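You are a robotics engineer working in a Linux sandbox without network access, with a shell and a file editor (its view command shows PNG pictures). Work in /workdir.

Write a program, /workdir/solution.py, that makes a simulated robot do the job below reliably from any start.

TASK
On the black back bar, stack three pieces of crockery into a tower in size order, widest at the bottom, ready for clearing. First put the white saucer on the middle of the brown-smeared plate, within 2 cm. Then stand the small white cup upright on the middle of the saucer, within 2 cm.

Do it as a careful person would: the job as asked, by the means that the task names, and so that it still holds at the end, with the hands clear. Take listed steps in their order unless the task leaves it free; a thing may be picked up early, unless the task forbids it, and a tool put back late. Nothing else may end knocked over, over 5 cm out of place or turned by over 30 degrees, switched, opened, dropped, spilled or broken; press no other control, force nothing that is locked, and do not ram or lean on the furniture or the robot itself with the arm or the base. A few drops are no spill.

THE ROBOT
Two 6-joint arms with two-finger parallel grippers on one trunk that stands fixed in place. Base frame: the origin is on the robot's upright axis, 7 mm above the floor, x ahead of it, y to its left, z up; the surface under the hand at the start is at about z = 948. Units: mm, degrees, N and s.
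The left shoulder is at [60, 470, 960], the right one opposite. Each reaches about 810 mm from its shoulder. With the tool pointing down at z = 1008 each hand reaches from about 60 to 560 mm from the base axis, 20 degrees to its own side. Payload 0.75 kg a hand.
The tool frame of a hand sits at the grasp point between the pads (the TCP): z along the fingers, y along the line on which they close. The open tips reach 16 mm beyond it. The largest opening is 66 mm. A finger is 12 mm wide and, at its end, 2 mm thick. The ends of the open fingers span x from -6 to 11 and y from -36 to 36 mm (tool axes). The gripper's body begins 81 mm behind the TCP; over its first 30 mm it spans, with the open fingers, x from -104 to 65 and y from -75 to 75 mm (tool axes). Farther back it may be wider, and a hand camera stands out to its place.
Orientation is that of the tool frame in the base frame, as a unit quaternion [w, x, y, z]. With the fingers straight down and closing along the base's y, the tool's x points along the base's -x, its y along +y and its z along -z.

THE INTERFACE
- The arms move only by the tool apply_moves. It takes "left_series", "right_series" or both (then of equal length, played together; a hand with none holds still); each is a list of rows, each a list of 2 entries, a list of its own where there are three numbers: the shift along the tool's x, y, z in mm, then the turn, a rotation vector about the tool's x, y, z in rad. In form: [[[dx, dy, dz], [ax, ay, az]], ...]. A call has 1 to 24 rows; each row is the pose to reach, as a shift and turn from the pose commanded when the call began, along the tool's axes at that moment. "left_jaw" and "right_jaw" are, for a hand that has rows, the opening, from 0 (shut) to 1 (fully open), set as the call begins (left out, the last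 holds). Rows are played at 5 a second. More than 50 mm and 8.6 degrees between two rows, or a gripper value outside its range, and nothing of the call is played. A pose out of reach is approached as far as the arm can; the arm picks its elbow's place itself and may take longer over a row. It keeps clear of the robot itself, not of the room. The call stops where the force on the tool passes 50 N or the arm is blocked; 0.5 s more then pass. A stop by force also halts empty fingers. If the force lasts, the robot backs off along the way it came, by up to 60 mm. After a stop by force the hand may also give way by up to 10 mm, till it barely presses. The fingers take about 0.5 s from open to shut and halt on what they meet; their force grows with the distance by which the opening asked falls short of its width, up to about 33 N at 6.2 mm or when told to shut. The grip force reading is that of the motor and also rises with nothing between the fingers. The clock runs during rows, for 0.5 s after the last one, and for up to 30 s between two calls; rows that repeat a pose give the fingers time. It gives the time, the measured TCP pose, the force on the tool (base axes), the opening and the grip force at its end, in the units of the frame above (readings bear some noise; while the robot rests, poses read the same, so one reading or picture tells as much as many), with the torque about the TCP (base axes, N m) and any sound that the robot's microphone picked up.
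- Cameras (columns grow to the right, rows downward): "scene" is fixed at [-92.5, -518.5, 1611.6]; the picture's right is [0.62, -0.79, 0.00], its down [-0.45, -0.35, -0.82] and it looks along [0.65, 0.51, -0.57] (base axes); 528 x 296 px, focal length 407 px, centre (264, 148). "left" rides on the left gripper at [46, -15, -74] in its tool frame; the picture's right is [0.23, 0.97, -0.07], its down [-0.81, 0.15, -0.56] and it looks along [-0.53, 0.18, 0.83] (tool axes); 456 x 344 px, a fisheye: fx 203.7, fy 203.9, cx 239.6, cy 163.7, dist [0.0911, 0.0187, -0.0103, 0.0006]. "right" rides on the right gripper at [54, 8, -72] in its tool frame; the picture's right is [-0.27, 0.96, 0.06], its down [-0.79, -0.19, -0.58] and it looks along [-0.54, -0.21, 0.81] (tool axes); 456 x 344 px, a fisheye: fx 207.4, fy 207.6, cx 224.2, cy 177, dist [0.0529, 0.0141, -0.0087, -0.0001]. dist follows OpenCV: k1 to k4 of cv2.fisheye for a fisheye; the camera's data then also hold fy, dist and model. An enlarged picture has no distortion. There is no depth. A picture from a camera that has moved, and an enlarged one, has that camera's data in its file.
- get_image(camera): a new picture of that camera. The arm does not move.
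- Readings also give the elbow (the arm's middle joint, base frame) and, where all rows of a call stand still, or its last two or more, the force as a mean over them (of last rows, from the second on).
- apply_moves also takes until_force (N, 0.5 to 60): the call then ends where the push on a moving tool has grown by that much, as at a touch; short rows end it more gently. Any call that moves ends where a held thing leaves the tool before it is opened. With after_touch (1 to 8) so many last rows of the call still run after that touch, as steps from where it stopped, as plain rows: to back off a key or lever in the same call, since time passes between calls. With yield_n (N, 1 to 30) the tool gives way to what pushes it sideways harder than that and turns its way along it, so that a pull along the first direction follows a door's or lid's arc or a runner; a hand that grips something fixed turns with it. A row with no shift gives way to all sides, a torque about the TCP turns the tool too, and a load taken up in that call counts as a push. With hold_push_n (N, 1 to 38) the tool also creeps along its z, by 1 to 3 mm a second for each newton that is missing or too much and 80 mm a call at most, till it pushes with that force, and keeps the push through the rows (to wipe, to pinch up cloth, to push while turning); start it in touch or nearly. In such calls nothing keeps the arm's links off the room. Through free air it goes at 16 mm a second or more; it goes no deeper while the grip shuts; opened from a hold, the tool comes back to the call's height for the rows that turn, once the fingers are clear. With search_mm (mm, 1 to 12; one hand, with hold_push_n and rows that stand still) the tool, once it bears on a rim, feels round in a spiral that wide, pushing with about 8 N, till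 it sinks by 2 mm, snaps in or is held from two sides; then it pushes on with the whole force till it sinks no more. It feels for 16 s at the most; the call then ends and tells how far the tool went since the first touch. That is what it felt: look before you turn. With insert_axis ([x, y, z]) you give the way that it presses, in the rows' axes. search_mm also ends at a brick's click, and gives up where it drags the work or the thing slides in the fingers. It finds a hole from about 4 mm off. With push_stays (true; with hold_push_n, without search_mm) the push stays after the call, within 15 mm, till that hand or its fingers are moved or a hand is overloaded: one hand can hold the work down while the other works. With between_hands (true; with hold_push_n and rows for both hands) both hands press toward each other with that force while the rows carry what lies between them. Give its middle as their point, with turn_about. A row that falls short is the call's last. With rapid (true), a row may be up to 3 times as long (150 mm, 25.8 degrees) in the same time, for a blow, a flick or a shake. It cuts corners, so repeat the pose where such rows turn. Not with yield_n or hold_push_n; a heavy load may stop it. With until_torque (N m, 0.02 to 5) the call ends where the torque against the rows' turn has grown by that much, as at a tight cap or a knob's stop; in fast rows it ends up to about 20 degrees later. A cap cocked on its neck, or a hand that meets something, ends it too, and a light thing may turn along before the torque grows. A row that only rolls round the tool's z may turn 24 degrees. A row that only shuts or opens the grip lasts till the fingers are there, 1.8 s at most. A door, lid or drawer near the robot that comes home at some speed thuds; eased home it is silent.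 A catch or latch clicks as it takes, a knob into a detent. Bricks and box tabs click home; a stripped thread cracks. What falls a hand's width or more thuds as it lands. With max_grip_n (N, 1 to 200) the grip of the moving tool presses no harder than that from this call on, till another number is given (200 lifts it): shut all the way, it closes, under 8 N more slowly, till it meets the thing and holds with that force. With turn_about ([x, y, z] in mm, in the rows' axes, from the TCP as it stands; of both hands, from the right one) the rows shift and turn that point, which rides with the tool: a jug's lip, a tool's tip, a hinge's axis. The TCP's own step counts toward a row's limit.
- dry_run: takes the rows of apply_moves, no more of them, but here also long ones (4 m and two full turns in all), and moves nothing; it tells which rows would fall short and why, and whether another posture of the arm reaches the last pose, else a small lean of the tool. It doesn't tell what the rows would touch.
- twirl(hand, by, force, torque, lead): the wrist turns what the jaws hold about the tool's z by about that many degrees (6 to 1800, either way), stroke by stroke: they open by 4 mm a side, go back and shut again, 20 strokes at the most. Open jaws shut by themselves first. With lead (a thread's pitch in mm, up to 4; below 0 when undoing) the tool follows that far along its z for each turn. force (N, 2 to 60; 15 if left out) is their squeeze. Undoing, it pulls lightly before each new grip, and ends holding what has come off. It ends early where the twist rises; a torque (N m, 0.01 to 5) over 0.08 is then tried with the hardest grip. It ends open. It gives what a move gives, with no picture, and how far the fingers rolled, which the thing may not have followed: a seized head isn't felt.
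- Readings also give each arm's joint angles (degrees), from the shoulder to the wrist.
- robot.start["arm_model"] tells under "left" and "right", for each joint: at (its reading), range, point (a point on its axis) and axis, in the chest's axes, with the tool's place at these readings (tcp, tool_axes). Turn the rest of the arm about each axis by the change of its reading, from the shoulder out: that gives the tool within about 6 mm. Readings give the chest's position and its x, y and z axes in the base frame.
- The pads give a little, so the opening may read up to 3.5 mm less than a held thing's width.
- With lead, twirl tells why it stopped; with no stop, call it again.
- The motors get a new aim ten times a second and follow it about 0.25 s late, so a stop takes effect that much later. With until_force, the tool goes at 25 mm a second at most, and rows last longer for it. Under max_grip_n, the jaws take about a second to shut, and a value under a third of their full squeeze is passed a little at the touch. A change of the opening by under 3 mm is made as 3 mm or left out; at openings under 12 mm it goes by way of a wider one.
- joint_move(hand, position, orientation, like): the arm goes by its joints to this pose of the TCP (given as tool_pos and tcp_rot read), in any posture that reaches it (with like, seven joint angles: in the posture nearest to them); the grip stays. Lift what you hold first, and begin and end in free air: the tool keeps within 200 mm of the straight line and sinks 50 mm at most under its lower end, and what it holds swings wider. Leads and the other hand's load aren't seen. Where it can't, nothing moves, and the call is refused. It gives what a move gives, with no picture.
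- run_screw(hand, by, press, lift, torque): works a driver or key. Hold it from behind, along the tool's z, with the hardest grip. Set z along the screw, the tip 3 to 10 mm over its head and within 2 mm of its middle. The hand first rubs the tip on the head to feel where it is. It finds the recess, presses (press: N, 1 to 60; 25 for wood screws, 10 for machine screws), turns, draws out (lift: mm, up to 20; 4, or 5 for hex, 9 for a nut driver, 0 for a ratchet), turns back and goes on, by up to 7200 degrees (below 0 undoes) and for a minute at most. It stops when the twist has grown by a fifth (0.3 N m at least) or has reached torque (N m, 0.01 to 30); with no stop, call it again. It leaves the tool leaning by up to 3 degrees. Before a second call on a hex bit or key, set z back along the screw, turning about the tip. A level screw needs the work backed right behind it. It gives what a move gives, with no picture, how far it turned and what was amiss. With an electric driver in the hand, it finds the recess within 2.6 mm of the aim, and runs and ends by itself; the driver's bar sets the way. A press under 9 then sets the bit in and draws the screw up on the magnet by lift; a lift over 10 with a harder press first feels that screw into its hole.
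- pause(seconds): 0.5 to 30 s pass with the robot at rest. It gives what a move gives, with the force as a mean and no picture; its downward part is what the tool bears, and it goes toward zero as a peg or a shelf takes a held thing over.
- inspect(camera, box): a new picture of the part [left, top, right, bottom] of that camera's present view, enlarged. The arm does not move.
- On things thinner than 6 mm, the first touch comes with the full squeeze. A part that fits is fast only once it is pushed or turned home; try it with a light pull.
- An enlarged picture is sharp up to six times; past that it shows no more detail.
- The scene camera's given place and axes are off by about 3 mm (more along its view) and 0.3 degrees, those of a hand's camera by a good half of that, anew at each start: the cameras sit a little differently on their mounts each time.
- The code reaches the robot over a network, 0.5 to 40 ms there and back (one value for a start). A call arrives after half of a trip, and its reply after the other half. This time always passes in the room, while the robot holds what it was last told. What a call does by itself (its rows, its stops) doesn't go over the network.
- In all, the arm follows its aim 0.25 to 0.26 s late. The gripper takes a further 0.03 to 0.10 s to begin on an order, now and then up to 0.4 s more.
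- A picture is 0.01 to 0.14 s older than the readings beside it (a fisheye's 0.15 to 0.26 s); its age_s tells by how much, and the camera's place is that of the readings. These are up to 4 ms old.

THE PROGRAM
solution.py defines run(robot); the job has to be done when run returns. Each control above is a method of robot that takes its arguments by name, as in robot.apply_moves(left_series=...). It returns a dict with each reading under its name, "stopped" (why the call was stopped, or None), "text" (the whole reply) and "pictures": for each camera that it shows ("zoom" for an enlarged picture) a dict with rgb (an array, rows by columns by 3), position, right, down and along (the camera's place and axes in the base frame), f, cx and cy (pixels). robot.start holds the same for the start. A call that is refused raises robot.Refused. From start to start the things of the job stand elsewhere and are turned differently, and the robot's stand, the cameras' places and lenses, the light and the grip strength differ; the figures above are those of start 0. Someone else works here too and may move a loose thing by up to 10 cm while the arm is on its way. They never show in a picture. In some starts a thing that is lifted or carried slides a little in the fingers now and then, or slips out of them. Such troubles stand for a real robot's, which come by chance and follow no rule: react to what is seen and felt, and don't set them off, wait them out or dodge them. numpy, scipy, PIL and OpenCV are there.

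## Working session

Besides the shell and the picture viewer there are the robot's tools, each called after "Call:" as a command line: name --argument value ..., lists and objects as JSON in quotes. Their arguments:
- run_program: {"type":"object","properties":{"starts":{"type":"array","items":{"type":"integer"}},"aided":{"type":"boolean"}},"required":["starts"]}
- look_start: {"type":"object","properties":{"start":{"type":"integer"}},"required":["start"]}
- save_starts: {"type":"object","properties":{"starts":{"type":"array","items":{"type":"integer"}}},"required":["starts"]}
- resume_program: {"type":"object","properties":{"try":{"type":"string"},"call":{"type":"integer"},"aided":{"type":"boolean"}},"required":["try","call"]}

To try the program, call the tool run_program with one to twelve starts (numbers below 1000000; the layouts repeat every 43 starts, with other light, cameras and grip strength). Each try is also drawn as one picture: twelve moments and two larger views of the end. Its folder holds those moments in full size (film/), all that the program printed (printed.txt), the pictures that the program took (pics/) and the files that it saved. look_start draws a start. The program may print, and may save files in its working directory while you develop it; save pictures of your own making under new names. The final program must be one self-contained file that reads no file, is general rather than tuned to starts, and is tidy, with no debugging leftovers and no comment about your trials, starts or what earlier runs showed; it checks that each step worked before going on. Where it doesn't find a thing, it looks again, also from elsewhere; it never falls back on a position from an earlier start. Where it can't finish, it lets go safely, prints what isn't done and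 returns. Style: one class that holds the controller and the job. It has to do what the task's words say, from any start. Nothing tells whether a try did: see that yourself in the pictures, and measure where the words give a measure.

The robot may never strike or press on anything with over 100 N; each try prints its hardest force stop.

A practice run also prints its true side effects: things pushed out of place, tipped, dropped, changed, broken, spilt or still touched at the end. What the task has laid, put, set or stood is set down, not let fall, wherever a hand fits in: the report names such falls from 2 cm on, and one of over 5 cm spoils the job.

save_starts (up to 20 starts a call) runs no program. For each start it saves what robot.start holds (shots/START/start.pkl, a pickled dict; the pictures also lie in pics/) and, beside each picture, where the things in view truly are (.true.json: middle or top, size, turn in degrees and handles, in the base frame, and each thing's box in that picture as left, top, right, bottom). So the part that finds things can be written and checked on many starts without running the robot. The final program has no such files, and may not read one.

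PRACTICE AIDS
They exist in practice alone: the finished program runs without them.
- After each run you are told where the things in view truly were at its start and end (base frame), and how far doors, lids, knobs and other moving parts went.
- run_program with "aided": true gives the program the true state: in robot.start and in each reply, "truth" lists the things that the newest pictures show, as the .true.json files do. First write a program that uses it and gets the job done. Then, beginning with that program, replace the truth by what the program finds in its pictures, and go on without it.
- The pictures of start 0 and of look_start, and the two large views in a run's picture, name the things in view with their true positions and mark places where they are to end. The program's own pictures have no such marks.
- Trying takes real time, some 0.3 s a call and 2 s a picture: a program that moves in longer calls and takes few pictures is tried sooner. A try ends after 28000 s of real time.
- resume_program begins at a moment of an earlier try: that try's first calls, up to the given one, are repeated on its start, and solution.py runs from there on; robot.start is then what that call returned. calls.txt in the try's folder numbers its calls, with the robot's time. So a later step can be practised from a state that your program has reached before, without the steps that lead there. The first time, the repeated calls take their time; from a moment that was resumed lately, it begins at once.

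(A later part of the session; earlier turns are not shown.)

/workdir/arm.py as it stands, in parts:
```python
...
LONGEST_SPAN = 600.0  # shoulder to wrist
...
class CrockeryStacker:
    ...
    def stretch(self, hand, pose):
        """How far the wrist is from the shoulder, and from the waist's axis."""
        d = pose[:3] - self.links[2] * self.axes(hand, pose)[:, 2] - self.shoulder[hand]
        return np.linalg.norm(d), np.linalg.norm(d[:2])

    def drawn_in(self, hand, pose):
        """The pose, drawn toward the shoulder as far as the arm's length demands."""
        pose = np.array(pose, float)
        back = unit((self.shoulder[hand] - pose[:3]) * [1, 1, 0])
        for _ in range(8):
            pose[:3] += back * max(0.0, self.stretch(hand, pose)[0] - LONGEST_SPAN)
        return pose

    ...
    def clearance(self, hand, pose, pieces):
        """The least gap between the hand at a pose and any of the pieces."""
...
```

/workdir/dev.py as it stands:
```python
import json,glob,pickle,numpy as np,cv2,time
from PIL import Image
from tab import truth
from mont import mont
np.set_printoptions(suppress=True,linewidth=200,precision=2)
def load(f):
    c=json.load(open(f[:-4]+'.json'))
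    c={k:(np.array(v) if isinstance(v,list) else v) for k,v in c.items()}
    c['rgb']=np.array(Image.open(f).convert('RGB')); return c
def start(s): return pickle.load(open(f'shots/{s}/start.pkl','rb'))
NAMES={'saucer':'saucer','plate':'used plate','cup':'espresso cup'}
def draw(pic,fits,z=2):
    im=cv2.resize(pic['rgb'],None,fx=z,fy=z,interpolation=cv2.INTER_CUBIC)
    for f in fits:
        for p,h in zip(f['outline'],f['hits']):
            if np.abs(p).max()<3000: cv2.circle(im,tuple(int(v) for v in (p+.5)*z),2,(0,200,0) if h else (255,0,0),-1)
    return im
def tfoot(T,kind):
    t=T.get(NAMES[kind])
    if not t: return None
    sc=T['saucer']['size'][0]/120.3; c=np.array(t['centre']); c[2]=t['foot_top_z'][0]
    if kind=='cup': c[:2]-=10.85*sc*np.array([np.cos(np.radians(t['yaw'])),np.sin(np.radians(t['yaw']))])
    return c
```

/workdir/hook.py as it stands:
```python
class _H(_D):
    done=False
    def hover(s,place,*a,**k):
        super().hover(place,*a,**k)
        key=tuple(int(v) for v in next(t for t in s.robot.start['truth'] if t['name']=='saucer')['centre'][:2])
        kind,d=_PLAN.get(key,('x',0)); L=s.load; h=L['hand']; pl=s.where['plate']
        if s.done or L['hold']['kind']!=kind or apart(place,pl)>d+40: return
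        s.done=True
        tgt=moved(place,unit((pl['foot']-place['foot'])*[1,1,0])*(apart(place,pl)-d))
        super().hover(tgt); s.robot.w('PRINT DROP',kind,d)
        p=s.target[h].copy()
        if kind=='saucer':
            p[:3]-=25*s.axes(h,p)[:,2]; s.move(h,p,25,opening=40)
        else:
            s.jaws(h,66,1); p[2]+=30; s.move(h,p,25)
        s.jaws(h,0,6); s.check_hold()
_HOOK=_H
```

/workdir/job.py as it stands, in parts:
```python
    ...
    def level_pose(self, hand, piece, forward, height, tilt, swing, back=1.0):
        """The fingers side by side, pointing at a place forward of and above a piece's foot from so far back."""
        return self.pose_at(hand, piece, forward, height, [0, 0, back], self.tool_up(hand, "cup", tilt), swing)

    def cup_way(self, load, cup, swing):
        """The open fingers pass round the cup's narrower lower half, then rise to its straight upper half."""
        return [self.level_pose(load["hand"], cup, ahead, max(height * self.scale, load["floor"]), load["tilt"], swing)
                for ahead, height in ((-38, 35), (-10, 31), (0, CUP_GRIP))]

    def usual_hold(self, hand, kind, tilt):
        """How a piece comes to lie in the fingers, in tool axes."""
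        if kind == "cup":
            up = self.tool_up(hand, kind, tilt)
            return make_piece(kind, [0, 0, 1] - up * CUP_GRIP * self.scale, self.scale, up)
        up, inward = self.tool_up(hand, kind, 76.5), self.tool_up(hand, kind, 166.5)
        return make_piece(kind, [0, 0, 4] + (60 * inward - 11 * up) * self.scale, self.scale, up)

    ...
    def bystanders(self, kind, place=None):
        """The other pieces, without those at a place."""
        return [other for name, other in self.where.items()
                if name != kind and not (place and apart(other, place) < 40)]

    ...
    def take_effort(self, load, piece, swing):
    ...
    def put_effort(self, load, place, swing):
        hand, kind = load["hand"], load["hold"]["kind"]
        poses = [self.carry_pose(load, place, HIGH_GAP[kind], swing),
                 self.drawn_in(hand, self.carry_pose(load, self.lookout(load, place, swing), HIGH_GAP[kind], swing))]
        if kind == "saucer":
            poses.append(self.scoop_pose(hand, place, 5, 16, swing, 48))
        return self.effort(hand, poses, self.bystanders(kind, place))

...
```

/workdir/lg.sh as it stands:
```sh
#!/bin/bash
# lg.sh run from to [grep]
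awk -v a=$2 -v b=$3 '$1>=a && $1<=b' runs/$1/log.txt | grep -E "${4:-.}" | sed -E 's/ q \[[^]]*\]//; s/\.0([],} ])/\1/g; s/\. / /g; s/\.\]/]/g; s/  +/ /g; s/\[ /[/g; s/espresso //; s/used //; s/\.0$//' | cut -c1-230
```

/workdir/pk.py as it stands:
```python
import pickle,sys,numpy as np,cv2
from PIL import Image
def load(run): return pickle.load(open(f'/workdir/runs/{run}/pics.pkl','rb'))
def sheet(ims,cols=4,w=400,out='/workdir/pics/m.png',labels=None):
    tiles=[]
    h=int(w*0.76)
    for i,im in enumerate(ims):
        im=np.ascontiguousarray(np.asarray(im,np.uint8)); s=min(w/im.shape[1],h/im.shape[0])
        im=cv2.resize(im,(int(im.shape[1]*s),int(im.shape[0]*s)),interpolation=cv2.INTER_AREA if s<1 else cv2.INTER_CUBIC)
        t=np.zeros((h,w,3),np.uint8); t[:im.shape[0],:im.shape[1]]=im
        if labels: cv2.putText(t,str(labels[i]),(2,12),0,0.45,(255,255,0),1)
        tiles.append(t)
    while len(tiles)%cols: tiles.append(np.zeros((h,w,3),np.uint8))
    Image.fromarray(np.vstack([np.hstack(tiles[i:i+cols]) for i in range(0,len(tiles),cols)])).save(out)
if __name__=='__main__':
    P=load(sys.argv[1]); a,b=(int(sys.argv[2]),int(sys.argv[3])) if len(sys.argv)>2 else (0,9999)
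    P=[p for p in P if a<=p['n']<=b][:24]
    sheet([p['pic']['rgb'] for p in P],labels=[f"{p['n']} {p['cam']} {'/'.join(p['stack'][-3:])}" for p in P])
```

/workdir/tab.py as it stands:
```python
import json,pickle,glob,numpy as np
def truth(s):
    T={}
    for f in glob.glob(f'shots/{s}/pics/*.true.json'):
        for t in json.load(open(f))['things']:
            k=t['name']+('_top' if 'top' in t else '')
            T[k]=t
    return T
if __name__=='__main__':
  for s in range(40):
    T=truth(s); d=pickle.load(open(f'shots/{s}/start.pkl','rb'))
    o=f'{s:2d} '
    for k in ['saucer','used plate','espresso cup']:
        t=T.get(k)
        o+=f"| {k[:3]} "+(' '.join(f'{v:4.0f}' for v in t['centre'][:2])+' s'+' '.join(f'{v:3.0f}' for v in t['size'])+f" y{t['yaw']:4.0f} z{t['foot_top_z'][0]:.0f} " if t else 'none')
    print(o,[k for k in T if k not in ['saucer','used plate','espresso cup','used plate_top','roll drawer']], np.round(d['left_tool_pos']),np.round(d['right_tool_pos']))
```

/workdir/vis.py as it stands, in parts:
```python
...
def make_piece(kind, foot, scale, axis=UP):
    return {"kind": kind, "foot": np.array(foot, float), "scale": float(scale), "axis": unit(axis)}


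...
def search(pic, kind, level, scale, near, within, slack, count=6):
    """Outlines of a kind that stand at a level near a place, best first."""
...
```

```bash
cd /workdir && cat > t49.py <<'E'
from dev import *
exec(open('vis.py').read()+open('arm.py').read()+open('job.py').read())
class R: pass
r=R(); r.start=start(5); c=CrockeryStacker(r)
c.scale=1.028; c.level=956.3; c.handle=None
c.where={'plate':make_piece('plate',[611,293,956.3],c.scale),'cup':make_piece('cup',[792,168,956.3],c.scale),'saucer':make_piece('saucer',[615,291,963],c.scale)}
print(c.links,c.shoulder)
p=c.where['cup']; hand='left'
print(np.linalg.norm((p['foot']-c.shoulder[hand])[:2]))
for tilt in (55,58,60,62,64,66,68,70,72,76,80):
  for floor in (0,32,41,44,47,50):
    load=dict(hand=hand,tilt=tilt,floor=floor,hold=c.usual_hold(hand,'cup',tilt))
    out=[]
    for swing in (0,22,-22):
        poses=[c.level_pose(hand,p,-54,46,tilt,swing)]+c.cup_way(load,p,swing)
        beyond=c.stretch(hand,poses[-1])[0]-LONGEST_SPAN
        ps=[c.drawn_in(hand,x) for x in poses]
        out.append((swing,round(beyond),[round(c.clearance(hand,x,c.bystanders('cup'))) for x in ps],round(min(c.take_effort(load,p,swing),9999)),round(min(9999,c.put_effort(load,c.where['plate'],swing)))))
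    print(tilt,floor,out)
E
python3 t49.py; ./lg.sh 043_start17213 0 200 . | head -120
```

```text
[305.87 300.07 199.7 ] {'left': array([ 59.9, 470.1, 960. ]), 'right': array([  59.9, -469.9,  960. ])}
791.9815780685811
55 0 [(0, 46, [17, 7, 3, 11], 9999, 0), (22, 60, [21, 11, 7, 13], 9999, 9), (-22, 60, [17, 7, 2, 11], 9999, 9)]
55 32 [(0, 46, [17, 7, 3, 11], 9999, 0), (22, 60, [21, 11, 7, 13], 9999, 9), (-22, 60, [17, 7, 3, 11], 9999, 9)]
55 41 [(0, 46, [17, 12, 12, 12], 9999, 0), (22, 60, [21, 16, 15, 13], 9999, 9), (-22, 60, [17, 12, 12, 12], 9999, 9)]
55 44 [(0, 47, [17, 15, 15, 15], 9999, 0), (22, 61, [21, 19, 15, 15], 9999, 9), (-22, 61, [17, 15, 15, 15], 9999, 9)]
55 47 [(0, 47, [17, 18, 18, 18], 9999, 0), (22, 62, [21, 21, 18, 18], 9999, 9), (-22, 62, [17, 18, 18, 18], 9999, 9)]
55 50 [(0, 48, [17, 21, 21, 21], 9999, 0), (22, 62, [21, 21, 21, 21], 9999, 9), (-22, 62, [17, 21, 21, 21], 9999, 9)]
58 0 [(0, 38, [12, 6, 2, 9], 9999, 0), (22, 53, [16, 6, 2, 10], 9999, 9), (-22, 53, [12, 2, -3, 6], 9999, 9)]
58 32 [(0, 38, [12, 6, 2, 9], 9999, 0), (22, 53, [16, 6, 2, 10], 9999, 9), (-22, 53, [12, 2, -2, 6], 9999, 9)]
58 41 [(0, 38, [12, 9, 9, 9], 9999, 0), (22, 53, [16, 11, 11, 11], 9999, 9), (-22, 53, [12, 7, 7, 7], 9999, 9)]
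58 44 [(0, 39, [12, 10, 10, 10], 9999, 0), (22, 54, [16, 14, 14, 14], 9999, 9), (-22, 54, [12, 10, 10, 10], 9999, 9)]
58 47 [(0, 40, [12, 13, 13, 13], 9999, 0), (22, 55, [16, 17, 17, 17], 9999, 9), (-22, 55, [12, 13, 13, 13], 9999, 9)]
58 50 [(0, 40, [12, 16, 16, 16], 9999, 0), (22, 55, [16, 20, 19, 16], 9999, 9), (-22, 55, [12, 16, 16, 16], 9999, 9)]
60 0 [(0, 33, [8, 3, -1, 7], 9999, 0), (22, 49, [13, 8, 3, 7], 9999, 9), (-22, 49, [8, -2, -2, 2], 9999, 9)]
60 32 [(0, 33, [8, 3, -1, 7], 9999, 0), (22, 49, [13, 8, 3, 7], 9999, 9), (-22, 49, [8, -2, -2, 2], 9999, 9)]
60 41 [(0, 33, [8, 8, 8, 8], 9999, 0), (22, 49, [13, 8, 8, 8], 9999, 9), (-22, 49, [8, 3, 3, 3], 9999, 9)]
60 44 [(0, 34, [8, 10, 11, 11], 9999, 0), (22, 50, [13, 11, 11, 11], 9999, 9), (-22, 50, [8, 6, 6, 6], 9999, 9)]
60 47 [(0, 35, [8, 10, 12, 12], 9999, 0), (22, 50, [13, 14, 14, 14], 9999, 9), (-22, 50, [8, 9, 9, 9], 9999, 9)]
60 50 [(0, 35, [8, 12, 12, 12], 9999, 0), (22, 51, [13, 17, 17, 17], 9999, 9), (-22, 51, [8, 12, 12, 12], 9999, 9)]
62 0 [(0, 28, [5, -1, -1, 4], 9999, 0), (22, 45, [11, 11, 6, 4], 9999, 9), (-22, 45, [5, -1, -5, 2], 9999, 9)]
62 32 [(0, 28, [5, -1, -1, 4], 9999, 0), (22, 45, [11, 11, 6, 4], 9999, 9), (-22, 45, [5, -1, -5, 2], 9999, 9)]
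62 41 [(0, 29, [5, 4, 4, 4], 9999, 0), (22, 45, [11, 10, 5, 4], 9999, 9), (-22, 45, [5, 0, 1, 2], 9999, 9)]
62 44 [(0, 29, [5, 7, 7, 7], 9999, 0), (22, 45, [11, 10, 7, 7], 9999, 9), (-22, 45, [5, 3, 3, 3], 9999, 9)]
62 47 [(0, 30, [5, 10, 10, 10], 9999, 0), (22, 46, [11, 10, 10, 10], 9999, 9), (-22, 46, [5, 6, 6, 6], 9999, 9)]
62 50 [(0, 31, [5, 10, 13, 13], 9999, 0), (22, 47, [11, 13, 13, 13], 9999, 9), (-22, 47, [5, 9, 9, 9], 9999, 9)]
64 0 [(0, 24, [2, -4, 4, 2], 9999, 0), (22, 41, [11, 14, 9, 6], 9999, 9), (-22, 41, [2, -4, -8, 0], 9999, 9)]
64 32 [(0, 24, [2, -4, 4, 2], 9999, 0), (22, 41, [11, 14, 9, 6], 9999, 9), (-22, 41, [2, -4, -8, 0], 9999, 9)]
64 41 [(0, 24, [2, 1, 2, 2], 9999, 0), (22, 41, [11, 13, 8, 6], 9999, 9), (-22, 41, [2, 1, 1, 1], 9999, 9)]
64 44 [(0, 25, [2, 4, 4, 4], 9999, 0), (22, 41, [11, 13, 7, 5], 9999, 9), (-22, 41, [2, 2, 4, 4], 9999, 9)]
64 47 [(0, 26, [2, 7, 7, 7], 9999, 0), (22, 42, [11, 13, 7, 7], 9999, 9), (-22, 42, [2, 3, 4, 5], 9999, 9)]
64 50 [(0, 26, [2, 10, 10, 10], 9999, 0), (22, 43, [11, 12, 10, 10], 9999, 9), (-22, 43, [2, 6, 6, 6], 9999, 9)]
66 0 [(0, 20, [-2, -7, 8, 7], 9999, 0), (22, 37, [11, 17, 12, 9], 9999, 9), (-22, 37, [-2, -7, -10, -3], 9999, 9)]
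66 32 [(0, 20, [-2, -7, 8, 7], 9999, 0), (22, 37, [11, 17, 12, 9], 9999, 9), (-22, 37, [-2, -7, -10, -3], 9999, 9)]
66 41 [(0, 20, [-2, -2, 6, 6], 9999, 0), (22, 37, [11, 17, 11, 9], 9999, 9), (-22, 37, [-2, -2, -2, -2], 9999, 9)]
66 44 [(0, 21, [-2, 1, 6, 6], 9999, 0), (22, 37, [11, 16, 11, 9], 9999, 9), (-22, 37, [-2, 1, 1, 1], 9999, 9)]
66 47 [(0, 21, [-2, 4, 5, 5], 9999, 0), (22, 38, [11, 16, 10, 8], 9999, 9), (-22, 38, [-2, 4, 4, 4], 9999, 9)]
66 50 [(0, 22, [-2, 7, 7, 7], 9999, 0), (22, 39, [11, 15, 10, 8], 9999, 9), (-22, 39, [-2, 5, 7, 7], 9999, 9)]
68 0 [(0, 16, [-3, -10, 12, 11], 9999, 0), (22, 33, [11, 19, 16, 13], 9999, 9), (-22, 33, [-5, -10, -6, -6], 9999, 9)]
68 32 [(0, 16, [-3, -10, 12, 11], 9999, 0), (22, 33, [11, 19, 16, 13], 9999, 9), (-22, 33, [-5, -10, -6, -6], 9999, 9)]
68 41 [(0, 16, [-3, -5, 11, 11], 9999, 0), (22, 33, [11, 19, 14, 12], 9999, 9), (-22, 33, [-5, -5, -5, -5], 9999, 9)]
68 44 [(0, 17, [-3, -2, 10, 10], 9999, 0), (22, 34, [11, 19, 14, 12], 9999, 9), (-22, 34, [-5, -2, -2, -2], 9999, 9)]
68 47 [(0, 17, [-3, 1, 10, 10], 9999, 0), (22, 34, [11, 19, 13, 11], 9999, 9), (-22, 34, [-5, 1, 1, 1], 9999, 9)]
68 50 [(0, 18, [-3, 4, 9, 9], 9999, 0), (22, 35, [11, 18, 13, 11], 9999, 9), (-22, 35, [-5, 4, 4, 4], 9999, 9)]
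70 0 [(0, 12, [-4, -9, 17, 15], 9999, 0), (22, 30, [12, 19, 19, 16], 9999, 9), (-22, 30, [-5, -10, -2, -2], 9999, 9)]
70 32 [(0, 12, [-4, -9, 17, 15], 9999, 0), (22, 30, [12, 19, 19, 16], 9999, 9), (-22, 30, [-5, -10, -2, -2], 9999, 9)]
70 41 [(0, 13, [-4, -9, 15, 15], 9999, 0), (22, 30, [12, 19, 17, 16], 9999, 9), (-22, 30, [-5, -9, -4, -3], 9999, 9)]
70 44 [(0, 13, [-4, -6, 15, 15], 9999, 0), (22, 31, [12, 19, 17, 15], 9999, 9), (-22, 31, [-5, -6, -4, -3], 9999, 9)]
70 47 [(0, 14, [-4, -3, 14, 14], 9999, 0), (22, 31, [12, 19, 16, 15], 9999, 9), (-22, 31, [-5, -3, -3, -3], 9999, 9)]
70 50 [(0, 14, [-4, 0, 13, 13], 9999, 0), (22, 32, [12, 19, 16, 14], 9999, 9), (-22, 32, [-5, 0, 0, 0], 9999, 9)]
72 0 [(0, 9, [-7, -8, 19, 19], 9999, 0), (22, 27, [12, 19, 15, 19], 9999, 9), (-22, 27, [-7, -9, 2, 1], 9999, 9)]
72 32 [(0, 9, [-7, -8, 19, 19], 9999, 0), (22, 27, [12, 19, 15, 19], 9999, 9), (-22, 27, [-7, -9, 2, 1], 9999, 9)]
72 41 [(0, 9, [-7, -8, 19, 19], 9999, 0), (22, 27, [12, 19, 20, 19], 9999, 9), (-22, 27, [-7, -9, 0, 1], 9999, 9)]
72 44 [(0, 10, [-7, -8, 19, 19], 9999, 0), (22, 28, [12, 19, 20, 18], 9999, 9), (-22, 28, [-7, -9, 0, 1], 9999, 9)]
72 47 [(0, 10, [-7, -6, 18, 18], 9999, 0), (22, 28, [12, 19, 19, 18], 9999, 9), (-22, 28, [-7, -6, -1, 0], 9999, 9)]
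72 50 [(0, 11, [-7, -3, 18, 18], 9999, 0), (22, 29, [12, 19, 19, 17], 9999, 9), (-22, 29, [-7, -3, -1, 0], 9999, 9)]
76 0 [(0, 3, [-13, -6, 13, 21], 9999, 0), (22, 22, [13, 13, 9, 17], 316, 9), (-22, 22, [-13, -7, 9, 9], 9999, 9)]
76 32 [(0, 3, [-13, -6, 13, 21], 9999, 0), (22, 22, [13, 13, 9, 17], 319, 9), (-22, 22, [-13, -7, 9, 9], 9999, 9)]
76 41 [(0, 3, [-13, -6, 21, 22], 9999, 0), (22, 22, [13, 18, 18, 18], 307, 9), (-22, 22, [-13, -7, 8, 9], 9999, 9)]
76 44 [(0, 4, [-13, -6, 21, 25], 9999, 0), (22, 22, [13, 20, 21, 21], 313, 9), (-22, 22, [-13, -7, 7, 8], 9999, 9)]
76 47 [(0, 4, [-13, -6, 21, 26], 9999, 0), (22, 23, [13, 20, 24, 24], 319, 9), (-22, 23, [-13, -7, 7, 8], 9999, 9)]
76 50 [(0, 5, [-13, -6, 21, 26], 9999, 0), (22, 23, [13, 20, 25, 23], 325, 9), (-22, 23, [-13, -7, 6, 7], 9999, 9)]
80 0 [(0, -1, [-19, -4, 9, 17], 9999, 0), (22, 17, [14, 6, 4, 11], 310, 9), (-22, 17, [-19, -5, 7, 15], 9999, 9)]
80 32 [(0, -1, [-19, -4, 9, 17], 9999, 0), (22, 17, [14, 6, 4, 11], 312, 9), (-22, 17, [-19, -5, 7, 15], 9999, 9)]
80 41 [(0, -1, [-19, -4, 16, 18], 9999, 0), (22, 17, [14, 11, 12, 11], 287, 9), (-22, 17, [-19, -5, 14, 15], 9999, 9)]
80 44 [(0, -1, [-19, -4, 19, 21], 9999, 0), (22, 18, [14, 14, 14, 14], 281, 9), (-22, 18, [-19, -5, 14, 15], 9999, 9)]
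80 47 [(0, -1, [-19, -4, 21, 22], 9999, 0), (22, 18, [14, 17, 17, 17], 285, 9), (-22, 18, [-19, -5, 14, 15], 9999, 9)]
80 50 [(0, 0, [-19, -4, 22, 25], 9999, 0), (22, 19, [14, 20, 20, 20], 290, 9), (-22, 19, [-19, -5, 13, 14], 9999, 9)]
3 mv l [270 470 1130 0 0 0] e [-0.6 -0.5 -1.9] F [10 -2 7] w 66.1
4 mv r [270 -470 1130 0 0 0] e [1.9 0.8 -1.2] F [11 1 7] w 66.1
9 SURVEY level 835.3 scale 0.898 handle None {'plate': [327, -106, 835], 'cup': [491, -186, 834], 'saucer': [295, 131, 835]} {}
9 PLAN saucer {'hand': 'left', 'tilt': 65, 'floor': 0, 'swing': 0, 'effort': 11.346927429306646}
10 mv l [249 196 960 51 -90 0] e [-0.6 -1.5 0.8] F [-0 -1 8] w 22.4
11 track saucer [291 123 851.7] skew [-2.6 0 -0.2] sup 1
12 mv l [248 187 927 51 -90 0] e [-0.6 0.1 1.2] F [-1 -1 8] w 22.4
13 track saucer [278 117.7 853.3] skew [-2.7 0 0.3] sup 0.98
14 mv l [239 180 889 51 -90 0] e [-0.2 0.2 1.3] F [0 -2 9] w 22.4
15 closely sup 1
15 track close saucer [283.1 120.8 852.9] [0 0]
16 mv l [245 181 883 51 -90 0] e [-0.9 1.1 -1.3] F [-1 2 3] w 22.4
17 mv l [245 180 881 51 -90 0] e [0.6 -0.5 0.2] F [-5 7 5] w 22.4
18 mv l [246 179 879 51 -90 0] e [0.2 -0.5 -0.1] F [-5 8 6] w 22.4
19 mv l [246 178 877 51 -90 0] e [0.5 -0.4 -0.9] F [-5 9 6] w 22.4
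20 mv l [247 177 875 51 -90 0] e [0.3 -0.3 0.2] F [-8 11 11] w 22.4
21 mv l [247 177 873 51 -90 0] e [0.3 -0.3 2.2] F [-11 17 19] w 22.4
21 touch 2.2
22 mv l [248 175 878 51 -90 0] e [1 -0.4 0.1] F [-3 0 -14] w 22.4
23 mv l [252 169 877 51 -90 0] e [-0.6 3.9 -1.8] F [-19 27 19] w 22
24 TEXT stopped in row 3 (left hand): the force on the tool passed its limit at 59 N (the readings are from after the stop); the commanded pose is now the measured one
24 mv l [255 164 878 51 -90 0] e [-4 8.3 -2.6] F [-1 -3 1] w 22.4
24 PRINT Looking again: the left hand was stopped.
25 mv l [241 189 891 51 -90 0] e [2.4 0.1 3.3] F [7 -8 -10] w 22.4
26 mv l [241 189 976 45 -90 0] e [0.2 2.5 1.9] F [-1 -2 -10] w 22.4
27 mv l [270 470 1130 0 0 0] e [-3 2.1 -1 ] F [-8 -1 -9] w 66.1
32 SURVEY level 846.3 scale 0.884 handle None {'plate': [318, -110, 846], 'cup': [480, -189, 845], 'saucer': [287, 123, 846]} {}
32 PLAN saucer {'hand': 'left', 'tilt': 65, 'floor': 0, 'swing': -22, 'effort': 17.6}
33 mv l [266 199 971 51 -90 -22] e [1.9 -0.5 -1.8] F [3 1 6] w 22
34 track saucer [293.6 131.9 846.1] skew [0.6 -0 -1.9] sup 1
35 mv l [271 206 921 51 -90 -22] e [-2.2 -2.1 -0.7] F [1 -1 6] w 22
36 track saucer [291.6 132.9 842.6] skew [1.5 -0 -1.9] sup 1
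37 mv l [271 203 879 51 -90 -22] e [1.2 1.3 -1.7] F [0 -1 7] w 22
38 closely sup 1
38 track close saucer [288.1 133.5 839.2] [0 0]
39 mv l [269 202 869 51 -90 -22] e [1.3 1.2 -1.1] F [2 0 6] w 22
40 mv l [269 201 867 51 -90 -22] e [0.7 1.6 -1.8] F [1 1 6] w 22
41 mv l [269 200 865 51 -90 -22] e [4.4 -1.5 0.7] F [-8 5 5] w 22
42 mv l [270 199 863 51 -90 -22] e [4.3 -0.9 0.8] F [-8 5 5] w 22
43 mv l [270 198 861 51 -90 -22] e [4.5 -1 0.7] F [-7 7 5] w 22
44 mv l [270 197 859 51 -90 -22] e [4.4 -0.5 2.5] F [-10 14 11] w 22
45 mv l [271 196 857 51 -90 -22] e [4.4 -0.2 4.4] F [-13 19 17] w 21.7
45 touch 2.4
46 mv l [271 195 864 51 -90 -22] e [2.2 0.2 -2 ] F [2 2 -8] w 22
47 mv l [273 189 865 51 -90 -22] e [3 -0.2 0.6] F [-6 7 4] w 22
48 mv l [275 183 864 51 -90 -22] e [3.1 -0.5 0.6] F [-7 8 5] w 22
49 mv l [277 177 863 51 -90 -22] e [2.8 -1.7 1.2] F [-6 8 4] w 22
50 jaws 0 4.9
51 mv l [277 177 879 58 -90 -22] e [0.1 -0.8 -1.4] F [6 -6 -5] w 3
52 mv l [276 180 886 65 -90 -22] e [-0.8 0.1 -1.9] F [1 -3 7] w 2.7
53 hold [2.8 -1.6 58.7] [-0.06 -0.97 -0.23] 1 
54 mv l [282 157 888 65 -90 -22] e [2.5 1.5 -0.6] F [-7 6 3] w 2.7
55 hold [2.8 -1.3 58.7] [-0.06 -0.97 -0.22] 1 
56 mv l [287 125 899 65 -90 -22] e [-0.1 -0.5 -1.6] F [-8 8 2] w 2.7
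57 hold [2.6 -1 58.7] [-0.06 -0.97 -0.22] 1 
58 mv l [291 92 900 65 -90 -22] e [-0.3 -1.8 -1.4] F [-7 9 2] w 2.7
59 hold [2.9 -0.7 58.7] [-0.06 -0.97 -0.22] 1 
60 mv l [295 55 900 65 -90 -22] e [-0.4 -0 -0.8] F [-7 10 2] w 2.7
61 hold [3 -0.7 58.7] [-0.06 -0.97 -0.22] 1 
62 mv l [297 17 900 65 -90 -22] e [0.9 0.6 -2 ] F [-7 10 2] w 2.7
63 hold [3 -0.7 58.7] [-0.06 -0.97 -0.22] 0.79 
64 mv l [297 -24 900 65 -90 -22] e [0.7 -0.3 -0.6] F [-6 12 4] w 2.7
65 hold [2.9 -0.8 58.8] [-0.06 -0.98 -0.21] 0.79 
66 mv l [297 -68 900 65 -90 -22] e [0.7 -0.1 -2.4] F [-7 14 2] w 2.7
67 hold [3 -1 58.8] [-0.06 -0.97 -0.22] 0.79 
68 track plate [320 -109.2 842.1] skew [1.6 -0 -1.1] sup 0.15
69 mv l [319 -55 903 65 -90 -22] e [-1.2 0.2 -8.8] F [8 -12 -9] w 2.7
70 mv l [319 -55 903 65 -90 -22] e [-1.3 0.6 -7.4] F [4 -9 -10] w 2.7
71 mv l [319 -55 903 65 -90 -22] e [0.7 0.8 -2.9] F [6 -10 -8] w 2.7
72 hold [3 -0.7 58.8] [-0.06 -0.98 -0.21] 0.79 
73 mv l [319 -55 897 62 -90 -22] e [-0.9 1.1 -0.6] F [1 1 -10] w 2.7
74 hold [2.9 -0.4 58.8] [-0.05 -0.98 -0.21] 0.79 
75 mv l [319 -55 891 62 -90 -22] e [0.7 0.4 1.8] F [-6 9 5] w 2.7
76 mv l [319 -55 889 62 -90 -22] e [-0.9 0.1 -0.4] F [-2 1 4] w 2.7
77 mv l [319 -55 887 62 -90 -22] e [-0.6 -0.2 0.4] F [-2 2 5] w 2.7
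78 mv l [319 -55 885 62 -90 -22] e [-0.8 -0.1 1.2] F [-3 3 6] w 2.7
79 mv l [319 -55 883 62 -90 -22] e [-0.8 -0.1 1.9] F [-3 2 5] w 2.7
79 touch 7
80 jaws 22 21.7
81 mv l [319 -59 886 36 -90 -22] e [1.4 -0.6 2.6] F [-8 15 2] w 21.7
82 mv l [320 -71 887 28 -90 -22] e [0.4 -0.9 1.3] F [-9 17 -0] w 43.7
83 mv l [320 -71 883 28 -90 -22] e [0.3 -2.5 4.2] F [0 -2 6] w 43.7
84 mv l [320 -71 881 28 -90 -22] e [0.4 -2.5 6.1] F [3 -5 9] w 43.3
85 mv l [320 -71 879 28 -90 -22] e [0.4 -2.8 8.1] F [3 -5 10] w 43.3
85 touch 19.7
86 mv l [320 -70 890 28 -90 -22] e [-1 -1 -0.2] F [-1 0 -8] w 43.7
87 mv l [318 -52 898 28 -90 -22] e [1.9 -1.1 -0.1] F [10 -20 -3] w 43.7
88 mv l [318 -40 920 28 -90 -22] e [0.9 -0.3 0.4] F [10 -17 -4] w 43.7
89 mv l [318 -40 976 28 -90 -22] e [1.6 0.2 -0.1] F [-0 0 -7] w 43.7
91 mv l [270 470 1130 0 0 0] e [-1.1 -0.8 -0.4] F [2 -2 -7] w 65.7
94 SURVEY level 846.3 scale 0.884 handle None {'plate': [318, -109, 846], 'cup': [480, -189, 845], 'saucer': [315, -108, 853]} {'saucer': [-3, 1, 6]}
94 PLAN cup {'hand': 'right', 'tilt': 50, 'floor': 0, 'swing': 0, 'effort': 2}
95 mv r [407 -238 997 36 -0 0] e [4.2 2.2 -3.6] F [-10 -8 -1] w 66.1
96 mv r [407 -238 997 36 -0 0] e [2.5 3.4 -0.8] F [13 10 1] w 66.1
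97 track cup [482.7 -192.3 853.8] skew [0 1.3 -0.1] sup 0.96
98 mv r [430 -227 951 43 0 0] e [1.6 -0.6 -1.2] F [2 2 7] w 66.1
99 track cup [530.3 -159.4 850.7] skew [0 2 -0] sup 0.06
99 PRINT Looking again: the cup has been moved.
100 mv r [270 -470 1130 0 0 0] e [1.3 1.8 -0.8] F [-9 1 -12] w 66.1
103 SURVEY level 846.3 scale 0.884 handle None {'plate': [318, -109, 846], 'cup': [552, -137, 845], 'saucer': [315, -108, 853]} {'saucer': [-3, 1, 6]}
103 PLAN cup {'hand': 'right', 'tilt': 50, 'floor': 0, 'swing': 0, 'effort': 14}
104 mv r [479 -186 997 36 0 0] e [1.2 2.4 -2.5] F [-12 -8 -2] w 66.1
105 track cup [554.2 -141.2 852.5] skew [0 2.1 1.3] sup 0.94
106 mv r [502 -176 950 43 -0 0] e [1.7 -1.8 -0 ] F [2 3 7] w 66.1
107 track cup [555.4 -140.3 849.7] skew [-0 3.1 -0.2] sup 1
108 mv r [510 -171 900 47 0 0] e [0.1 1.5 0.1] F [4 1 6] w 66.1
109 closely sup 0.51
109 track close cup [557.3 -141 848.4] [0 0]
110 mv r [525 -162 880 50 -0 0] e [2.6 0.5 2.7] F [-12 -7 5] w 66.1
111 mv r [548 -147 876 50 -0 0] e [0.8 -1.7 -1.1] F [-13 -10 3] w 66.1
112 mv r [557 -141 884 50 -0 0] e [1.5 -2.4 -1.6] F [-13 -11 2] w 66.1
113 jaws 0 50.5
114 mv r [557 -141 910 49 0 0] e [-2.4 2.3 -7.7] F [-2 -1 -11] w 50.5
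115 mv r [557 -141 910 49 0 0] e [-0.1 -0.5 -3.4] F [10 6 -8] w 50.5
116 hold [21.4 -1 23.7] [-0.77 0 -0.64] 0.95 
117 mv r [511 -141 908 50 0 0] e [1.7 -0.2 1 ] F [15 12 -6] w 50.5
118 hold [21.6 -0.9 23.9] [-0.77 0 -0.64] 0.95 
119 mv r [471 -142 926 50 0 0] e [-2 -1.8 -1.7] F [12 11 -7] w 50.5
120 hold [21.5 -1 23.8] [-0.77 0 -0.64] 0.95 
121 mv r [433 -144 926 50 0 0] e [0.7 0.2 1.9] F [12 11 -6] w 50.5
```

```bash
cd /workdir && ls runs/043_start17213 runs/043_start17213/film; cat runs/043_start17213/printed.txt; python3 pk.py 043_start17213 0 40; cat sh.py
```

```text
runs/043_start17213:
calls.txt
film
film.png
log.txt
pics
pics.pkl
printed.txt
solution.py

runs/043_start17213/film:
00_0s.png
01_15s.png
02_33s.png
03_43s.png
04_59s.png
05_78s.png
06_96s.png
07_111s.png
08_131s.png
09_146s.png
10_173s.png
11_191s.png
Looking again: the left hand was stopped.
Looking again: the cup has been moved.
import pk,sys
ims=[];lab=[]
for a in sys.argv[3:]:
    run,ns=a.split(':'); ns=[int(n) for n in ns.split(',')]
    for p in pk.load(run.replace('_','_start')):
        if p['n'] in ns: ims.append(p['pic']['rgb']); lab.append(f"{run} {p['n']}")
pk.sheet(ims,cols=int(sys.argv[1]),w=int(sys.argv[2]),labels=lab)
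```

View /workdir/pics/m.png

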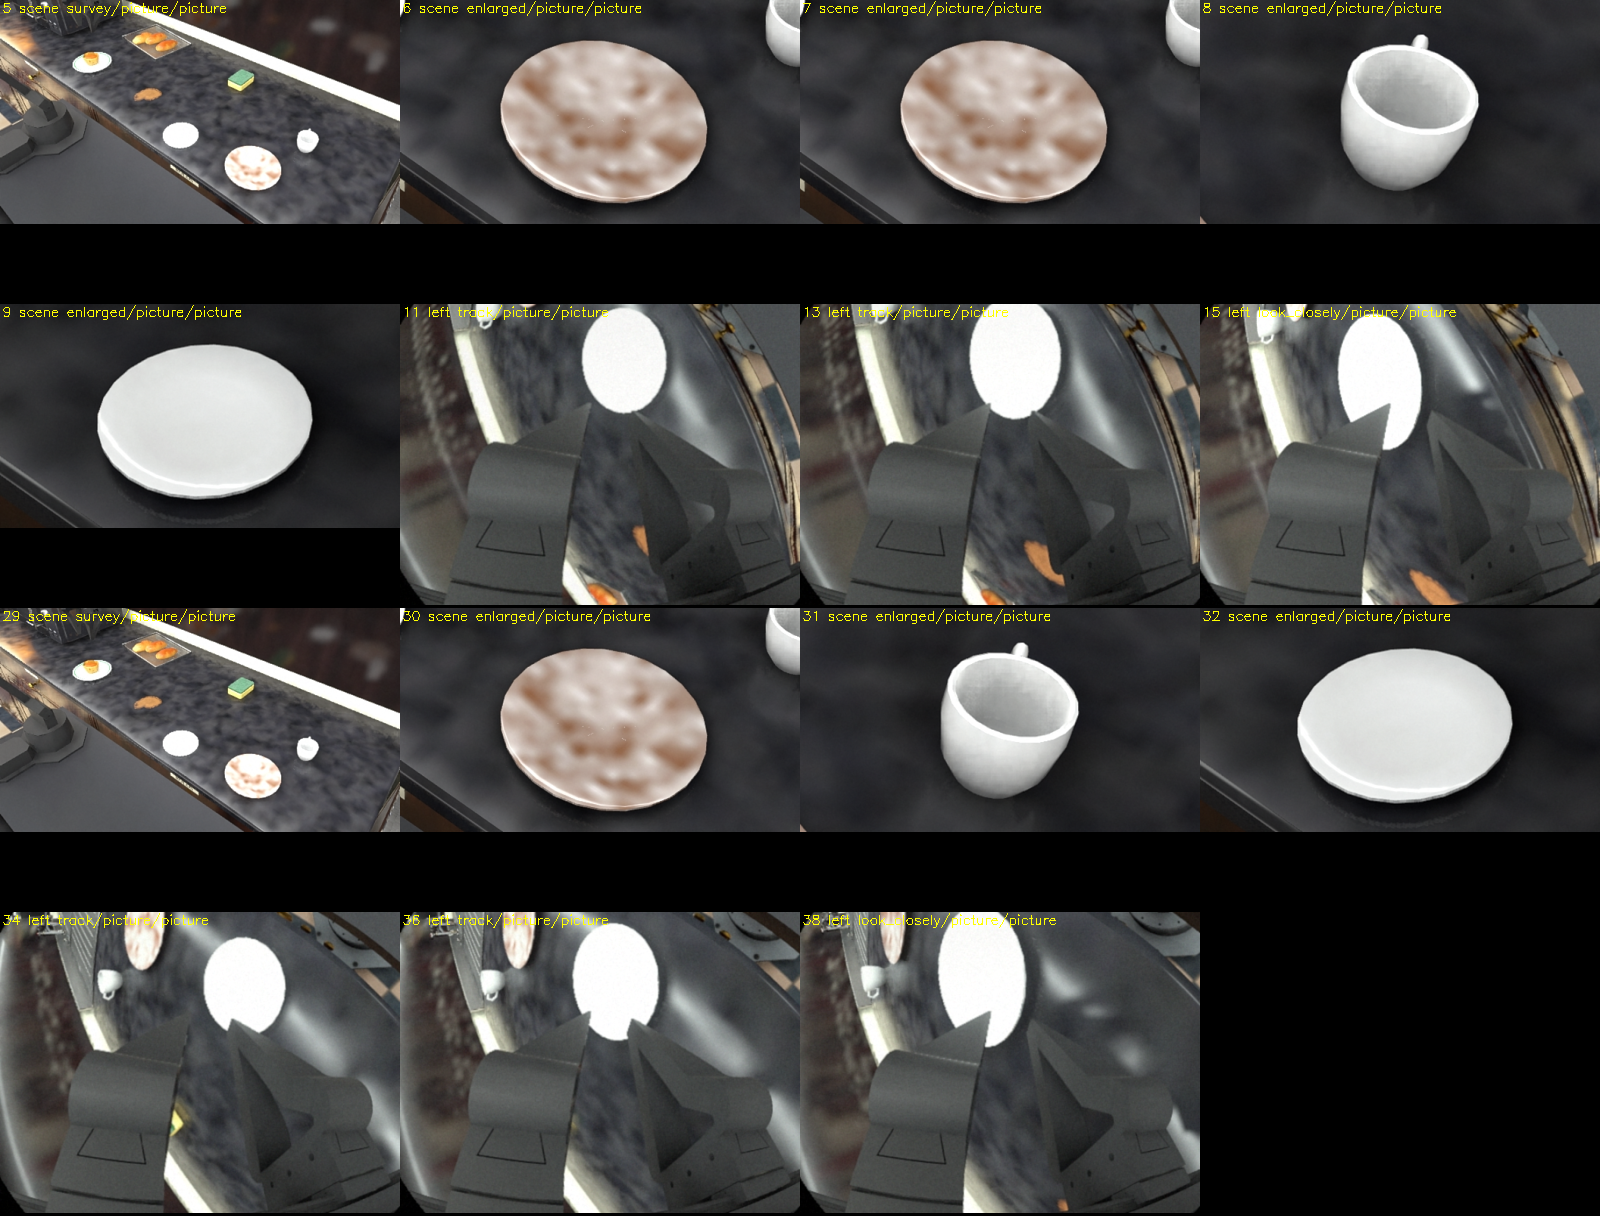

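View /workdir/runs/043_start17213/film.png

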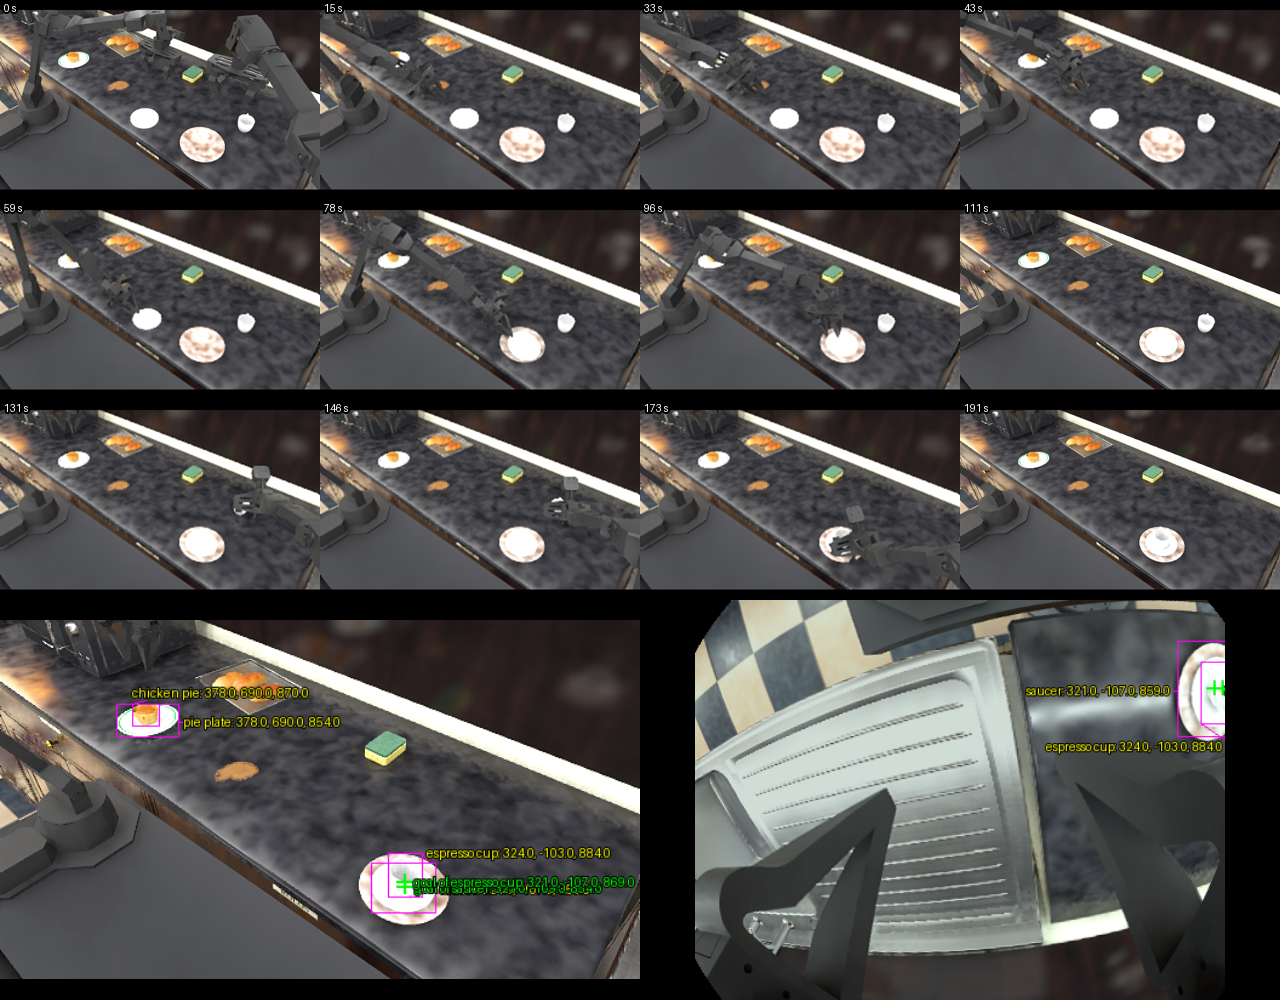

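```bash
cd /workdir && cat > t50.py <<'E'
import re,glob,numpy as np
def arr(s): return np.array([float(x) for x in s.split()])
rows=[]
for f in sorted(glob.glob('runs/0[3-4]*/log.txt')):
    L=open(f).read().split('\n')
    for i,l in enumerate(L):
        if re.match(r'\d+ touch',l) and i+5<len(L) and 'jaws 0' in L[i+5]:
            out=[]
            m=re.search(r'mv (\w) \[(.*?)\] e \[(.*?)\].*F \[(.*?)\]',L[i-1]); z0=arr(m[2])[2]+arr(m[3])[2]
            for k in range(1,5):
                m=re.search(r'mv (\w) \[(.*?)\] e \[(.*?)\].*F \[(.*?)\]',L[i+k])
                p,e,F=arr(m[2]),arr(m[3]),arr(m[4])
                sh=np.array([60,470 if m[1]=='l' else -470]); a=np.arctan2(*(p[:2]-sh)[::-1])+np.radians(p[5]); h=np.array([np.cos(a),np.sin(a)])
                out.append((round(-e[:2]@h,1),round(-F[:2]@h),round(p[2]+e[2]-z0,1)))
            rows.append((max(o[0] for o in out),f[5:-8],round(np.linalg.norm(p[:2]-sh)),out,L[i+5].split()[-1]))
rows.sort(key=lambda r:-r[0])
print(len(rows))
for r in rows[:25]: print(r[1],r[2],[tuple(map(float,o)) for o in r[3]],r[4])
E
python3 t50.py
```

```text
68
032_start4342 740 [(-0.8, 9.0, 6.3), (1.1, 31.0, -0.3), (2.7, 34.0, -0.3), (1.9, 35.0, 0.8)] 6.3
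041_start12905 530 [(1.1, -1.0, 2.3), (2.7, 15.0, -0.4), (1.9, 16.0, 1.5), (1.5, 17.0, 0.8)] 6.7
032_start4321 512 [(2.6, 1.0, 1.1), (1.4, 18.0, 1.1), (1.8, 17.0, 0.4), (1.8, 16.0, 0.6)] 7.4
039_start8622 503 [(1.8, -1.0, 3.2), (2.3, 16.0, 0.6), (1.5, 15.0, 0.6), (1.1, 16.0, 0.7)] 7.1
041_start8638 523 [(0.7, 4.0, 4.0), (1.5, 18.0, -0.1), (2.2, 16.0, 0.1), (1.7, 17.0, 0.2)] 7.3
032_start4333 440 [(0.9, 2.0, -0.1), (1.1, 11.0, 2.2), (1.1, 10.0, 0.7), (2.1, 12.0, 1.1)] 6.5
040_start8625 516 [(1.7, 3.0, 1.3), (2.1, 16.0, 0.0), (0.9, 16.0, 0.4), (1.9, 16.0, 0.0)] 7.1
039_start8616 542 [(1.1, 0.0, 1.5), (1.3, 15.0, 0.2), (1.5, 16.0, 1.7), (1.9, 16.0, 0.6)] 6.7
039_start8619 477 [(1.9, 2.0, -0.2), (0.5, 13.0, 2.2), (0.9, 13.0, 1.8), (1.4, 13.0, 2.1)] 5.6
040_start8626 720 [(1.3, 26.0, -0.6), (1.9, 26.0, 0.2), (1.1, 28.0, 0.0), (1.3, 29.0, 0.3)] 6.6
032_start4334 578 [(-1.0, -5.0, 2.9), (1.2, 15.0, 0.9), (1.8, 15.0, 0.6), (0.9, 16.0, 1.4)] 6.7
039_start8621 516 [(0.9, 1.0, 3.6), (1.8, 15.0, 0.8), (0.9, 16.0, 2.0), (1.0, 16.0, 1.9)] 6.8
040_start8630 458 [(-0.5, 2.0, 0.9), (1.2, 11.0, 0.2), (1.1, 11.0, 0.6), (1.8, 11.0, 0.1)] 6.4
041_start8642 741 [(0.3, -2.0, 0.8), (1.8, 32.0, -0.5), (1.1, 33.0, -0.4), (1.5, 36.0, -0.5)] 6.1
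032_start4332 436 [(1.1, 3.0, 2.3), (1.1, 12.0, 1.2), (0.6, 12.0, 2.0), (1.6, 13.0, 2.1)] 6.7
039_start8613 598 [(-0.9, -3.0, 5.6), (1.2, 17.0, 2.9), (0.7, 18.0, 0.6), (1.6, 17.0, 1.2)] 6.2
040_start8634 579 [(0.6, -2.0, 0.4), (1.6, 16.0, 2.2), (1.3, 15.0, 1.4), (1.4, 16.0, 1.0)] 6.9
040_start8625 550 [(0.7, 3.0, 2.9), (0.7, 14.0, 2.1), (0.6, 17.0, 1.5), (1.5, 17.0, 0.3)] 7.0
043_start17237 428 [(1.4, 2.0, 1.1), (1.4, 12.0, 0.5), (1.5, 11.0, 2.5), (1.5, 13.0, 0.7)] 5.9
032_start4337 427 [(1.0, 0.0, 0.5), (1.4, 12.0, 2.0), (1.1, 12.0, 0.6), (1.4, 13.0, -0.8)] 6.2
039_start8623 359 [(-1.5, -6.0, 4.2), (-1.2, 8.0, 1.2), (0.4, 11.0, 0.2), (1.4, 10.0, 0.6)] 6.7
041_start12907 655 [(0.2, 3.0, 3.3), (0.5, 21.0, -0.3), (0.5, 21.0, -0.4), (1.4, 21.0, -0.3)] 7.9
043_start17222 505 [(1.1, -2.0, 2.2), (1.4, 13.0, -0.6), (1.2, 14.0, 1.2), (1.0, 14.0, 1.0)] 6.8
040_start8631 332 [(0.5, 2.0, 3.3), (-0.6, 7.0, 0.9), (-0.4, 8.0, 1.2), (1.3, 5.0, 0.6)] 7.1
043_start17239 558 [(0.6, 2.0, 1.2), (0.1, 14.0, 1.2), (0.8, 15.0, 0.0), (1.3, 16.0, 0.4)] 6.7
```

```bash
cd /workdir && cp arm.py arm_v7.py && cp job.py job_v7.py && cp vis.py vis_v7.py && cat ed.py && sed -n 1,60p vis.py && grep -n '"floor"\|floor' job.py hook.py dbg.py
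```

```text
import re
def sub(s,a,b):
    assert s.count(a)>=1,a
    return s.replace(a,b)
def method(s,name,new):
    m=re.search(r'    def '+name+r'\(.*?(?=\n    (def |@|# ----)|\n\ndef run)',s,re.S); assert m,name
    return s[:m.start()]+new.strip('\n')+('\n' if new.strip() else '')+s[m.end()+(0 if new.strip() else 1):]
"""Stack the saucer on the smeared plate, and the cup on the saucer.

The scene camera finds the pieces and checks the tower after each step; a hand's camera guides each grip,
watches the load and finds the plate again before the load is set down. Units are mm and degrees.
A piece is a dict of its kind, the middle of its foot, its axis and its scale.
"""
import cv2
import numpy as np
from scipy import ndimage
from scipy.spatial.transform import Rotation

UP = np.array([0.0, 0.0, 1.0])
# Outer profiles (radius, height) of the set of crockery at scale 1; the scale is measured.
PROFILES = {
    "saucer": np.array([[34.0, 0.0], [60.0, 9.5], [60.0, 12.3]]),
    "plate": np.array([[50.0, 0.0], [84.8, 11.0], [84.8, 14.4]]),
    "cup": np.array([[18.6, 0.0], [25.8, 12.7], [30.2, 33.7], [31.0, 54.0]]),
}
RADIUS = {kind: profile[-1, 0] for kind, profile in PROFILES.items()}
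WELL = 7.0  # the height of the flat middle of a dish
# How a piece rests off the middle of the one below it: (offset, height of its foot, outward lean in degrees).
RESTS = {
    "saucer": np.array([[16, 7, 0], [40, 10, -5], [60, 13, -10], [80, 13, -6], [95, 10, 14],
                        [115, 7, 12], [145, 2, 4]]),
    "cup": np.array([[10, 7, 0], [20, 8.5, -4], [35, 11, -10], [60, 12, -10]]),
}
# The middle line (radius, height) of the cup's handle.
HANDLE = np.array([[36, 46], [40, 46], [44, 46], [48, 40], [51, 34], [48, 28], [45, 23], [40, 22], [36, 21]], float)


def unit(v):
    v = np.asarray(v, float)
    return v / np.linalg.norm(v, axis=-1, keepdims=True)


def turn(rotvec):
    return Rotation.from_rotvec(rotvec).as_matrix()


def wrap(degrees):
    return (degrees + 180) % 360 - 180


def across(axis):
    """Two unit vectors at right angles to axis and to each other."""
    first = unit(np.cross([0.0, 1.0, 0.0] if abs(axis[1]) < 0.9 else [1.0, 0.0, 0.0], axis))
    return first, np.cross(axis, first)


def project(pic, points):
    """Pixels at which a picture shows points of the base frame."""
    d = np.asarray(points, float) - pic["position"]
    x, y, z = d @ pic["right"], d @ pic["down"], d @ pic["along"]
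    if pic.get("model") == "fisheye":
        r = np.hypot(x, y) + 1e-9
        t = np.arctan2(r, z)
        gain = t * (1 + sum(k * np.minimum(t, 1.5) ** (2 * i + 2) for i, k in enumerate(pic["dist"]))) / r
    else:
        gain = 1 / np.maximum(z, 1e-6)
    return np.stack([pic["cx"] - 0.5 + pic["f"] * gain * x,
job.py:278:        return [self.level_pose(load["hand"], cup, ahead, max(height * self.scale, load["floor"]), load["tilt"], swing)
job.py:339:            extra += self.handle_effort(hand, poses[-1]) + abs(tilt - 52) + 5 * max(0, tilt - 60) + 0.1 * load["floor"]
job.py:360:            for tilt, floor in CUP_APPROACHES if piece["kind"] == "cup" else [(CARRY_TILT, 0)]:
job.py:361:                load = {"hand": hand, "tilt": tilt, "floor": floor, "hold": self.usual_hold(hand, piece["kind"], tilt)}
```

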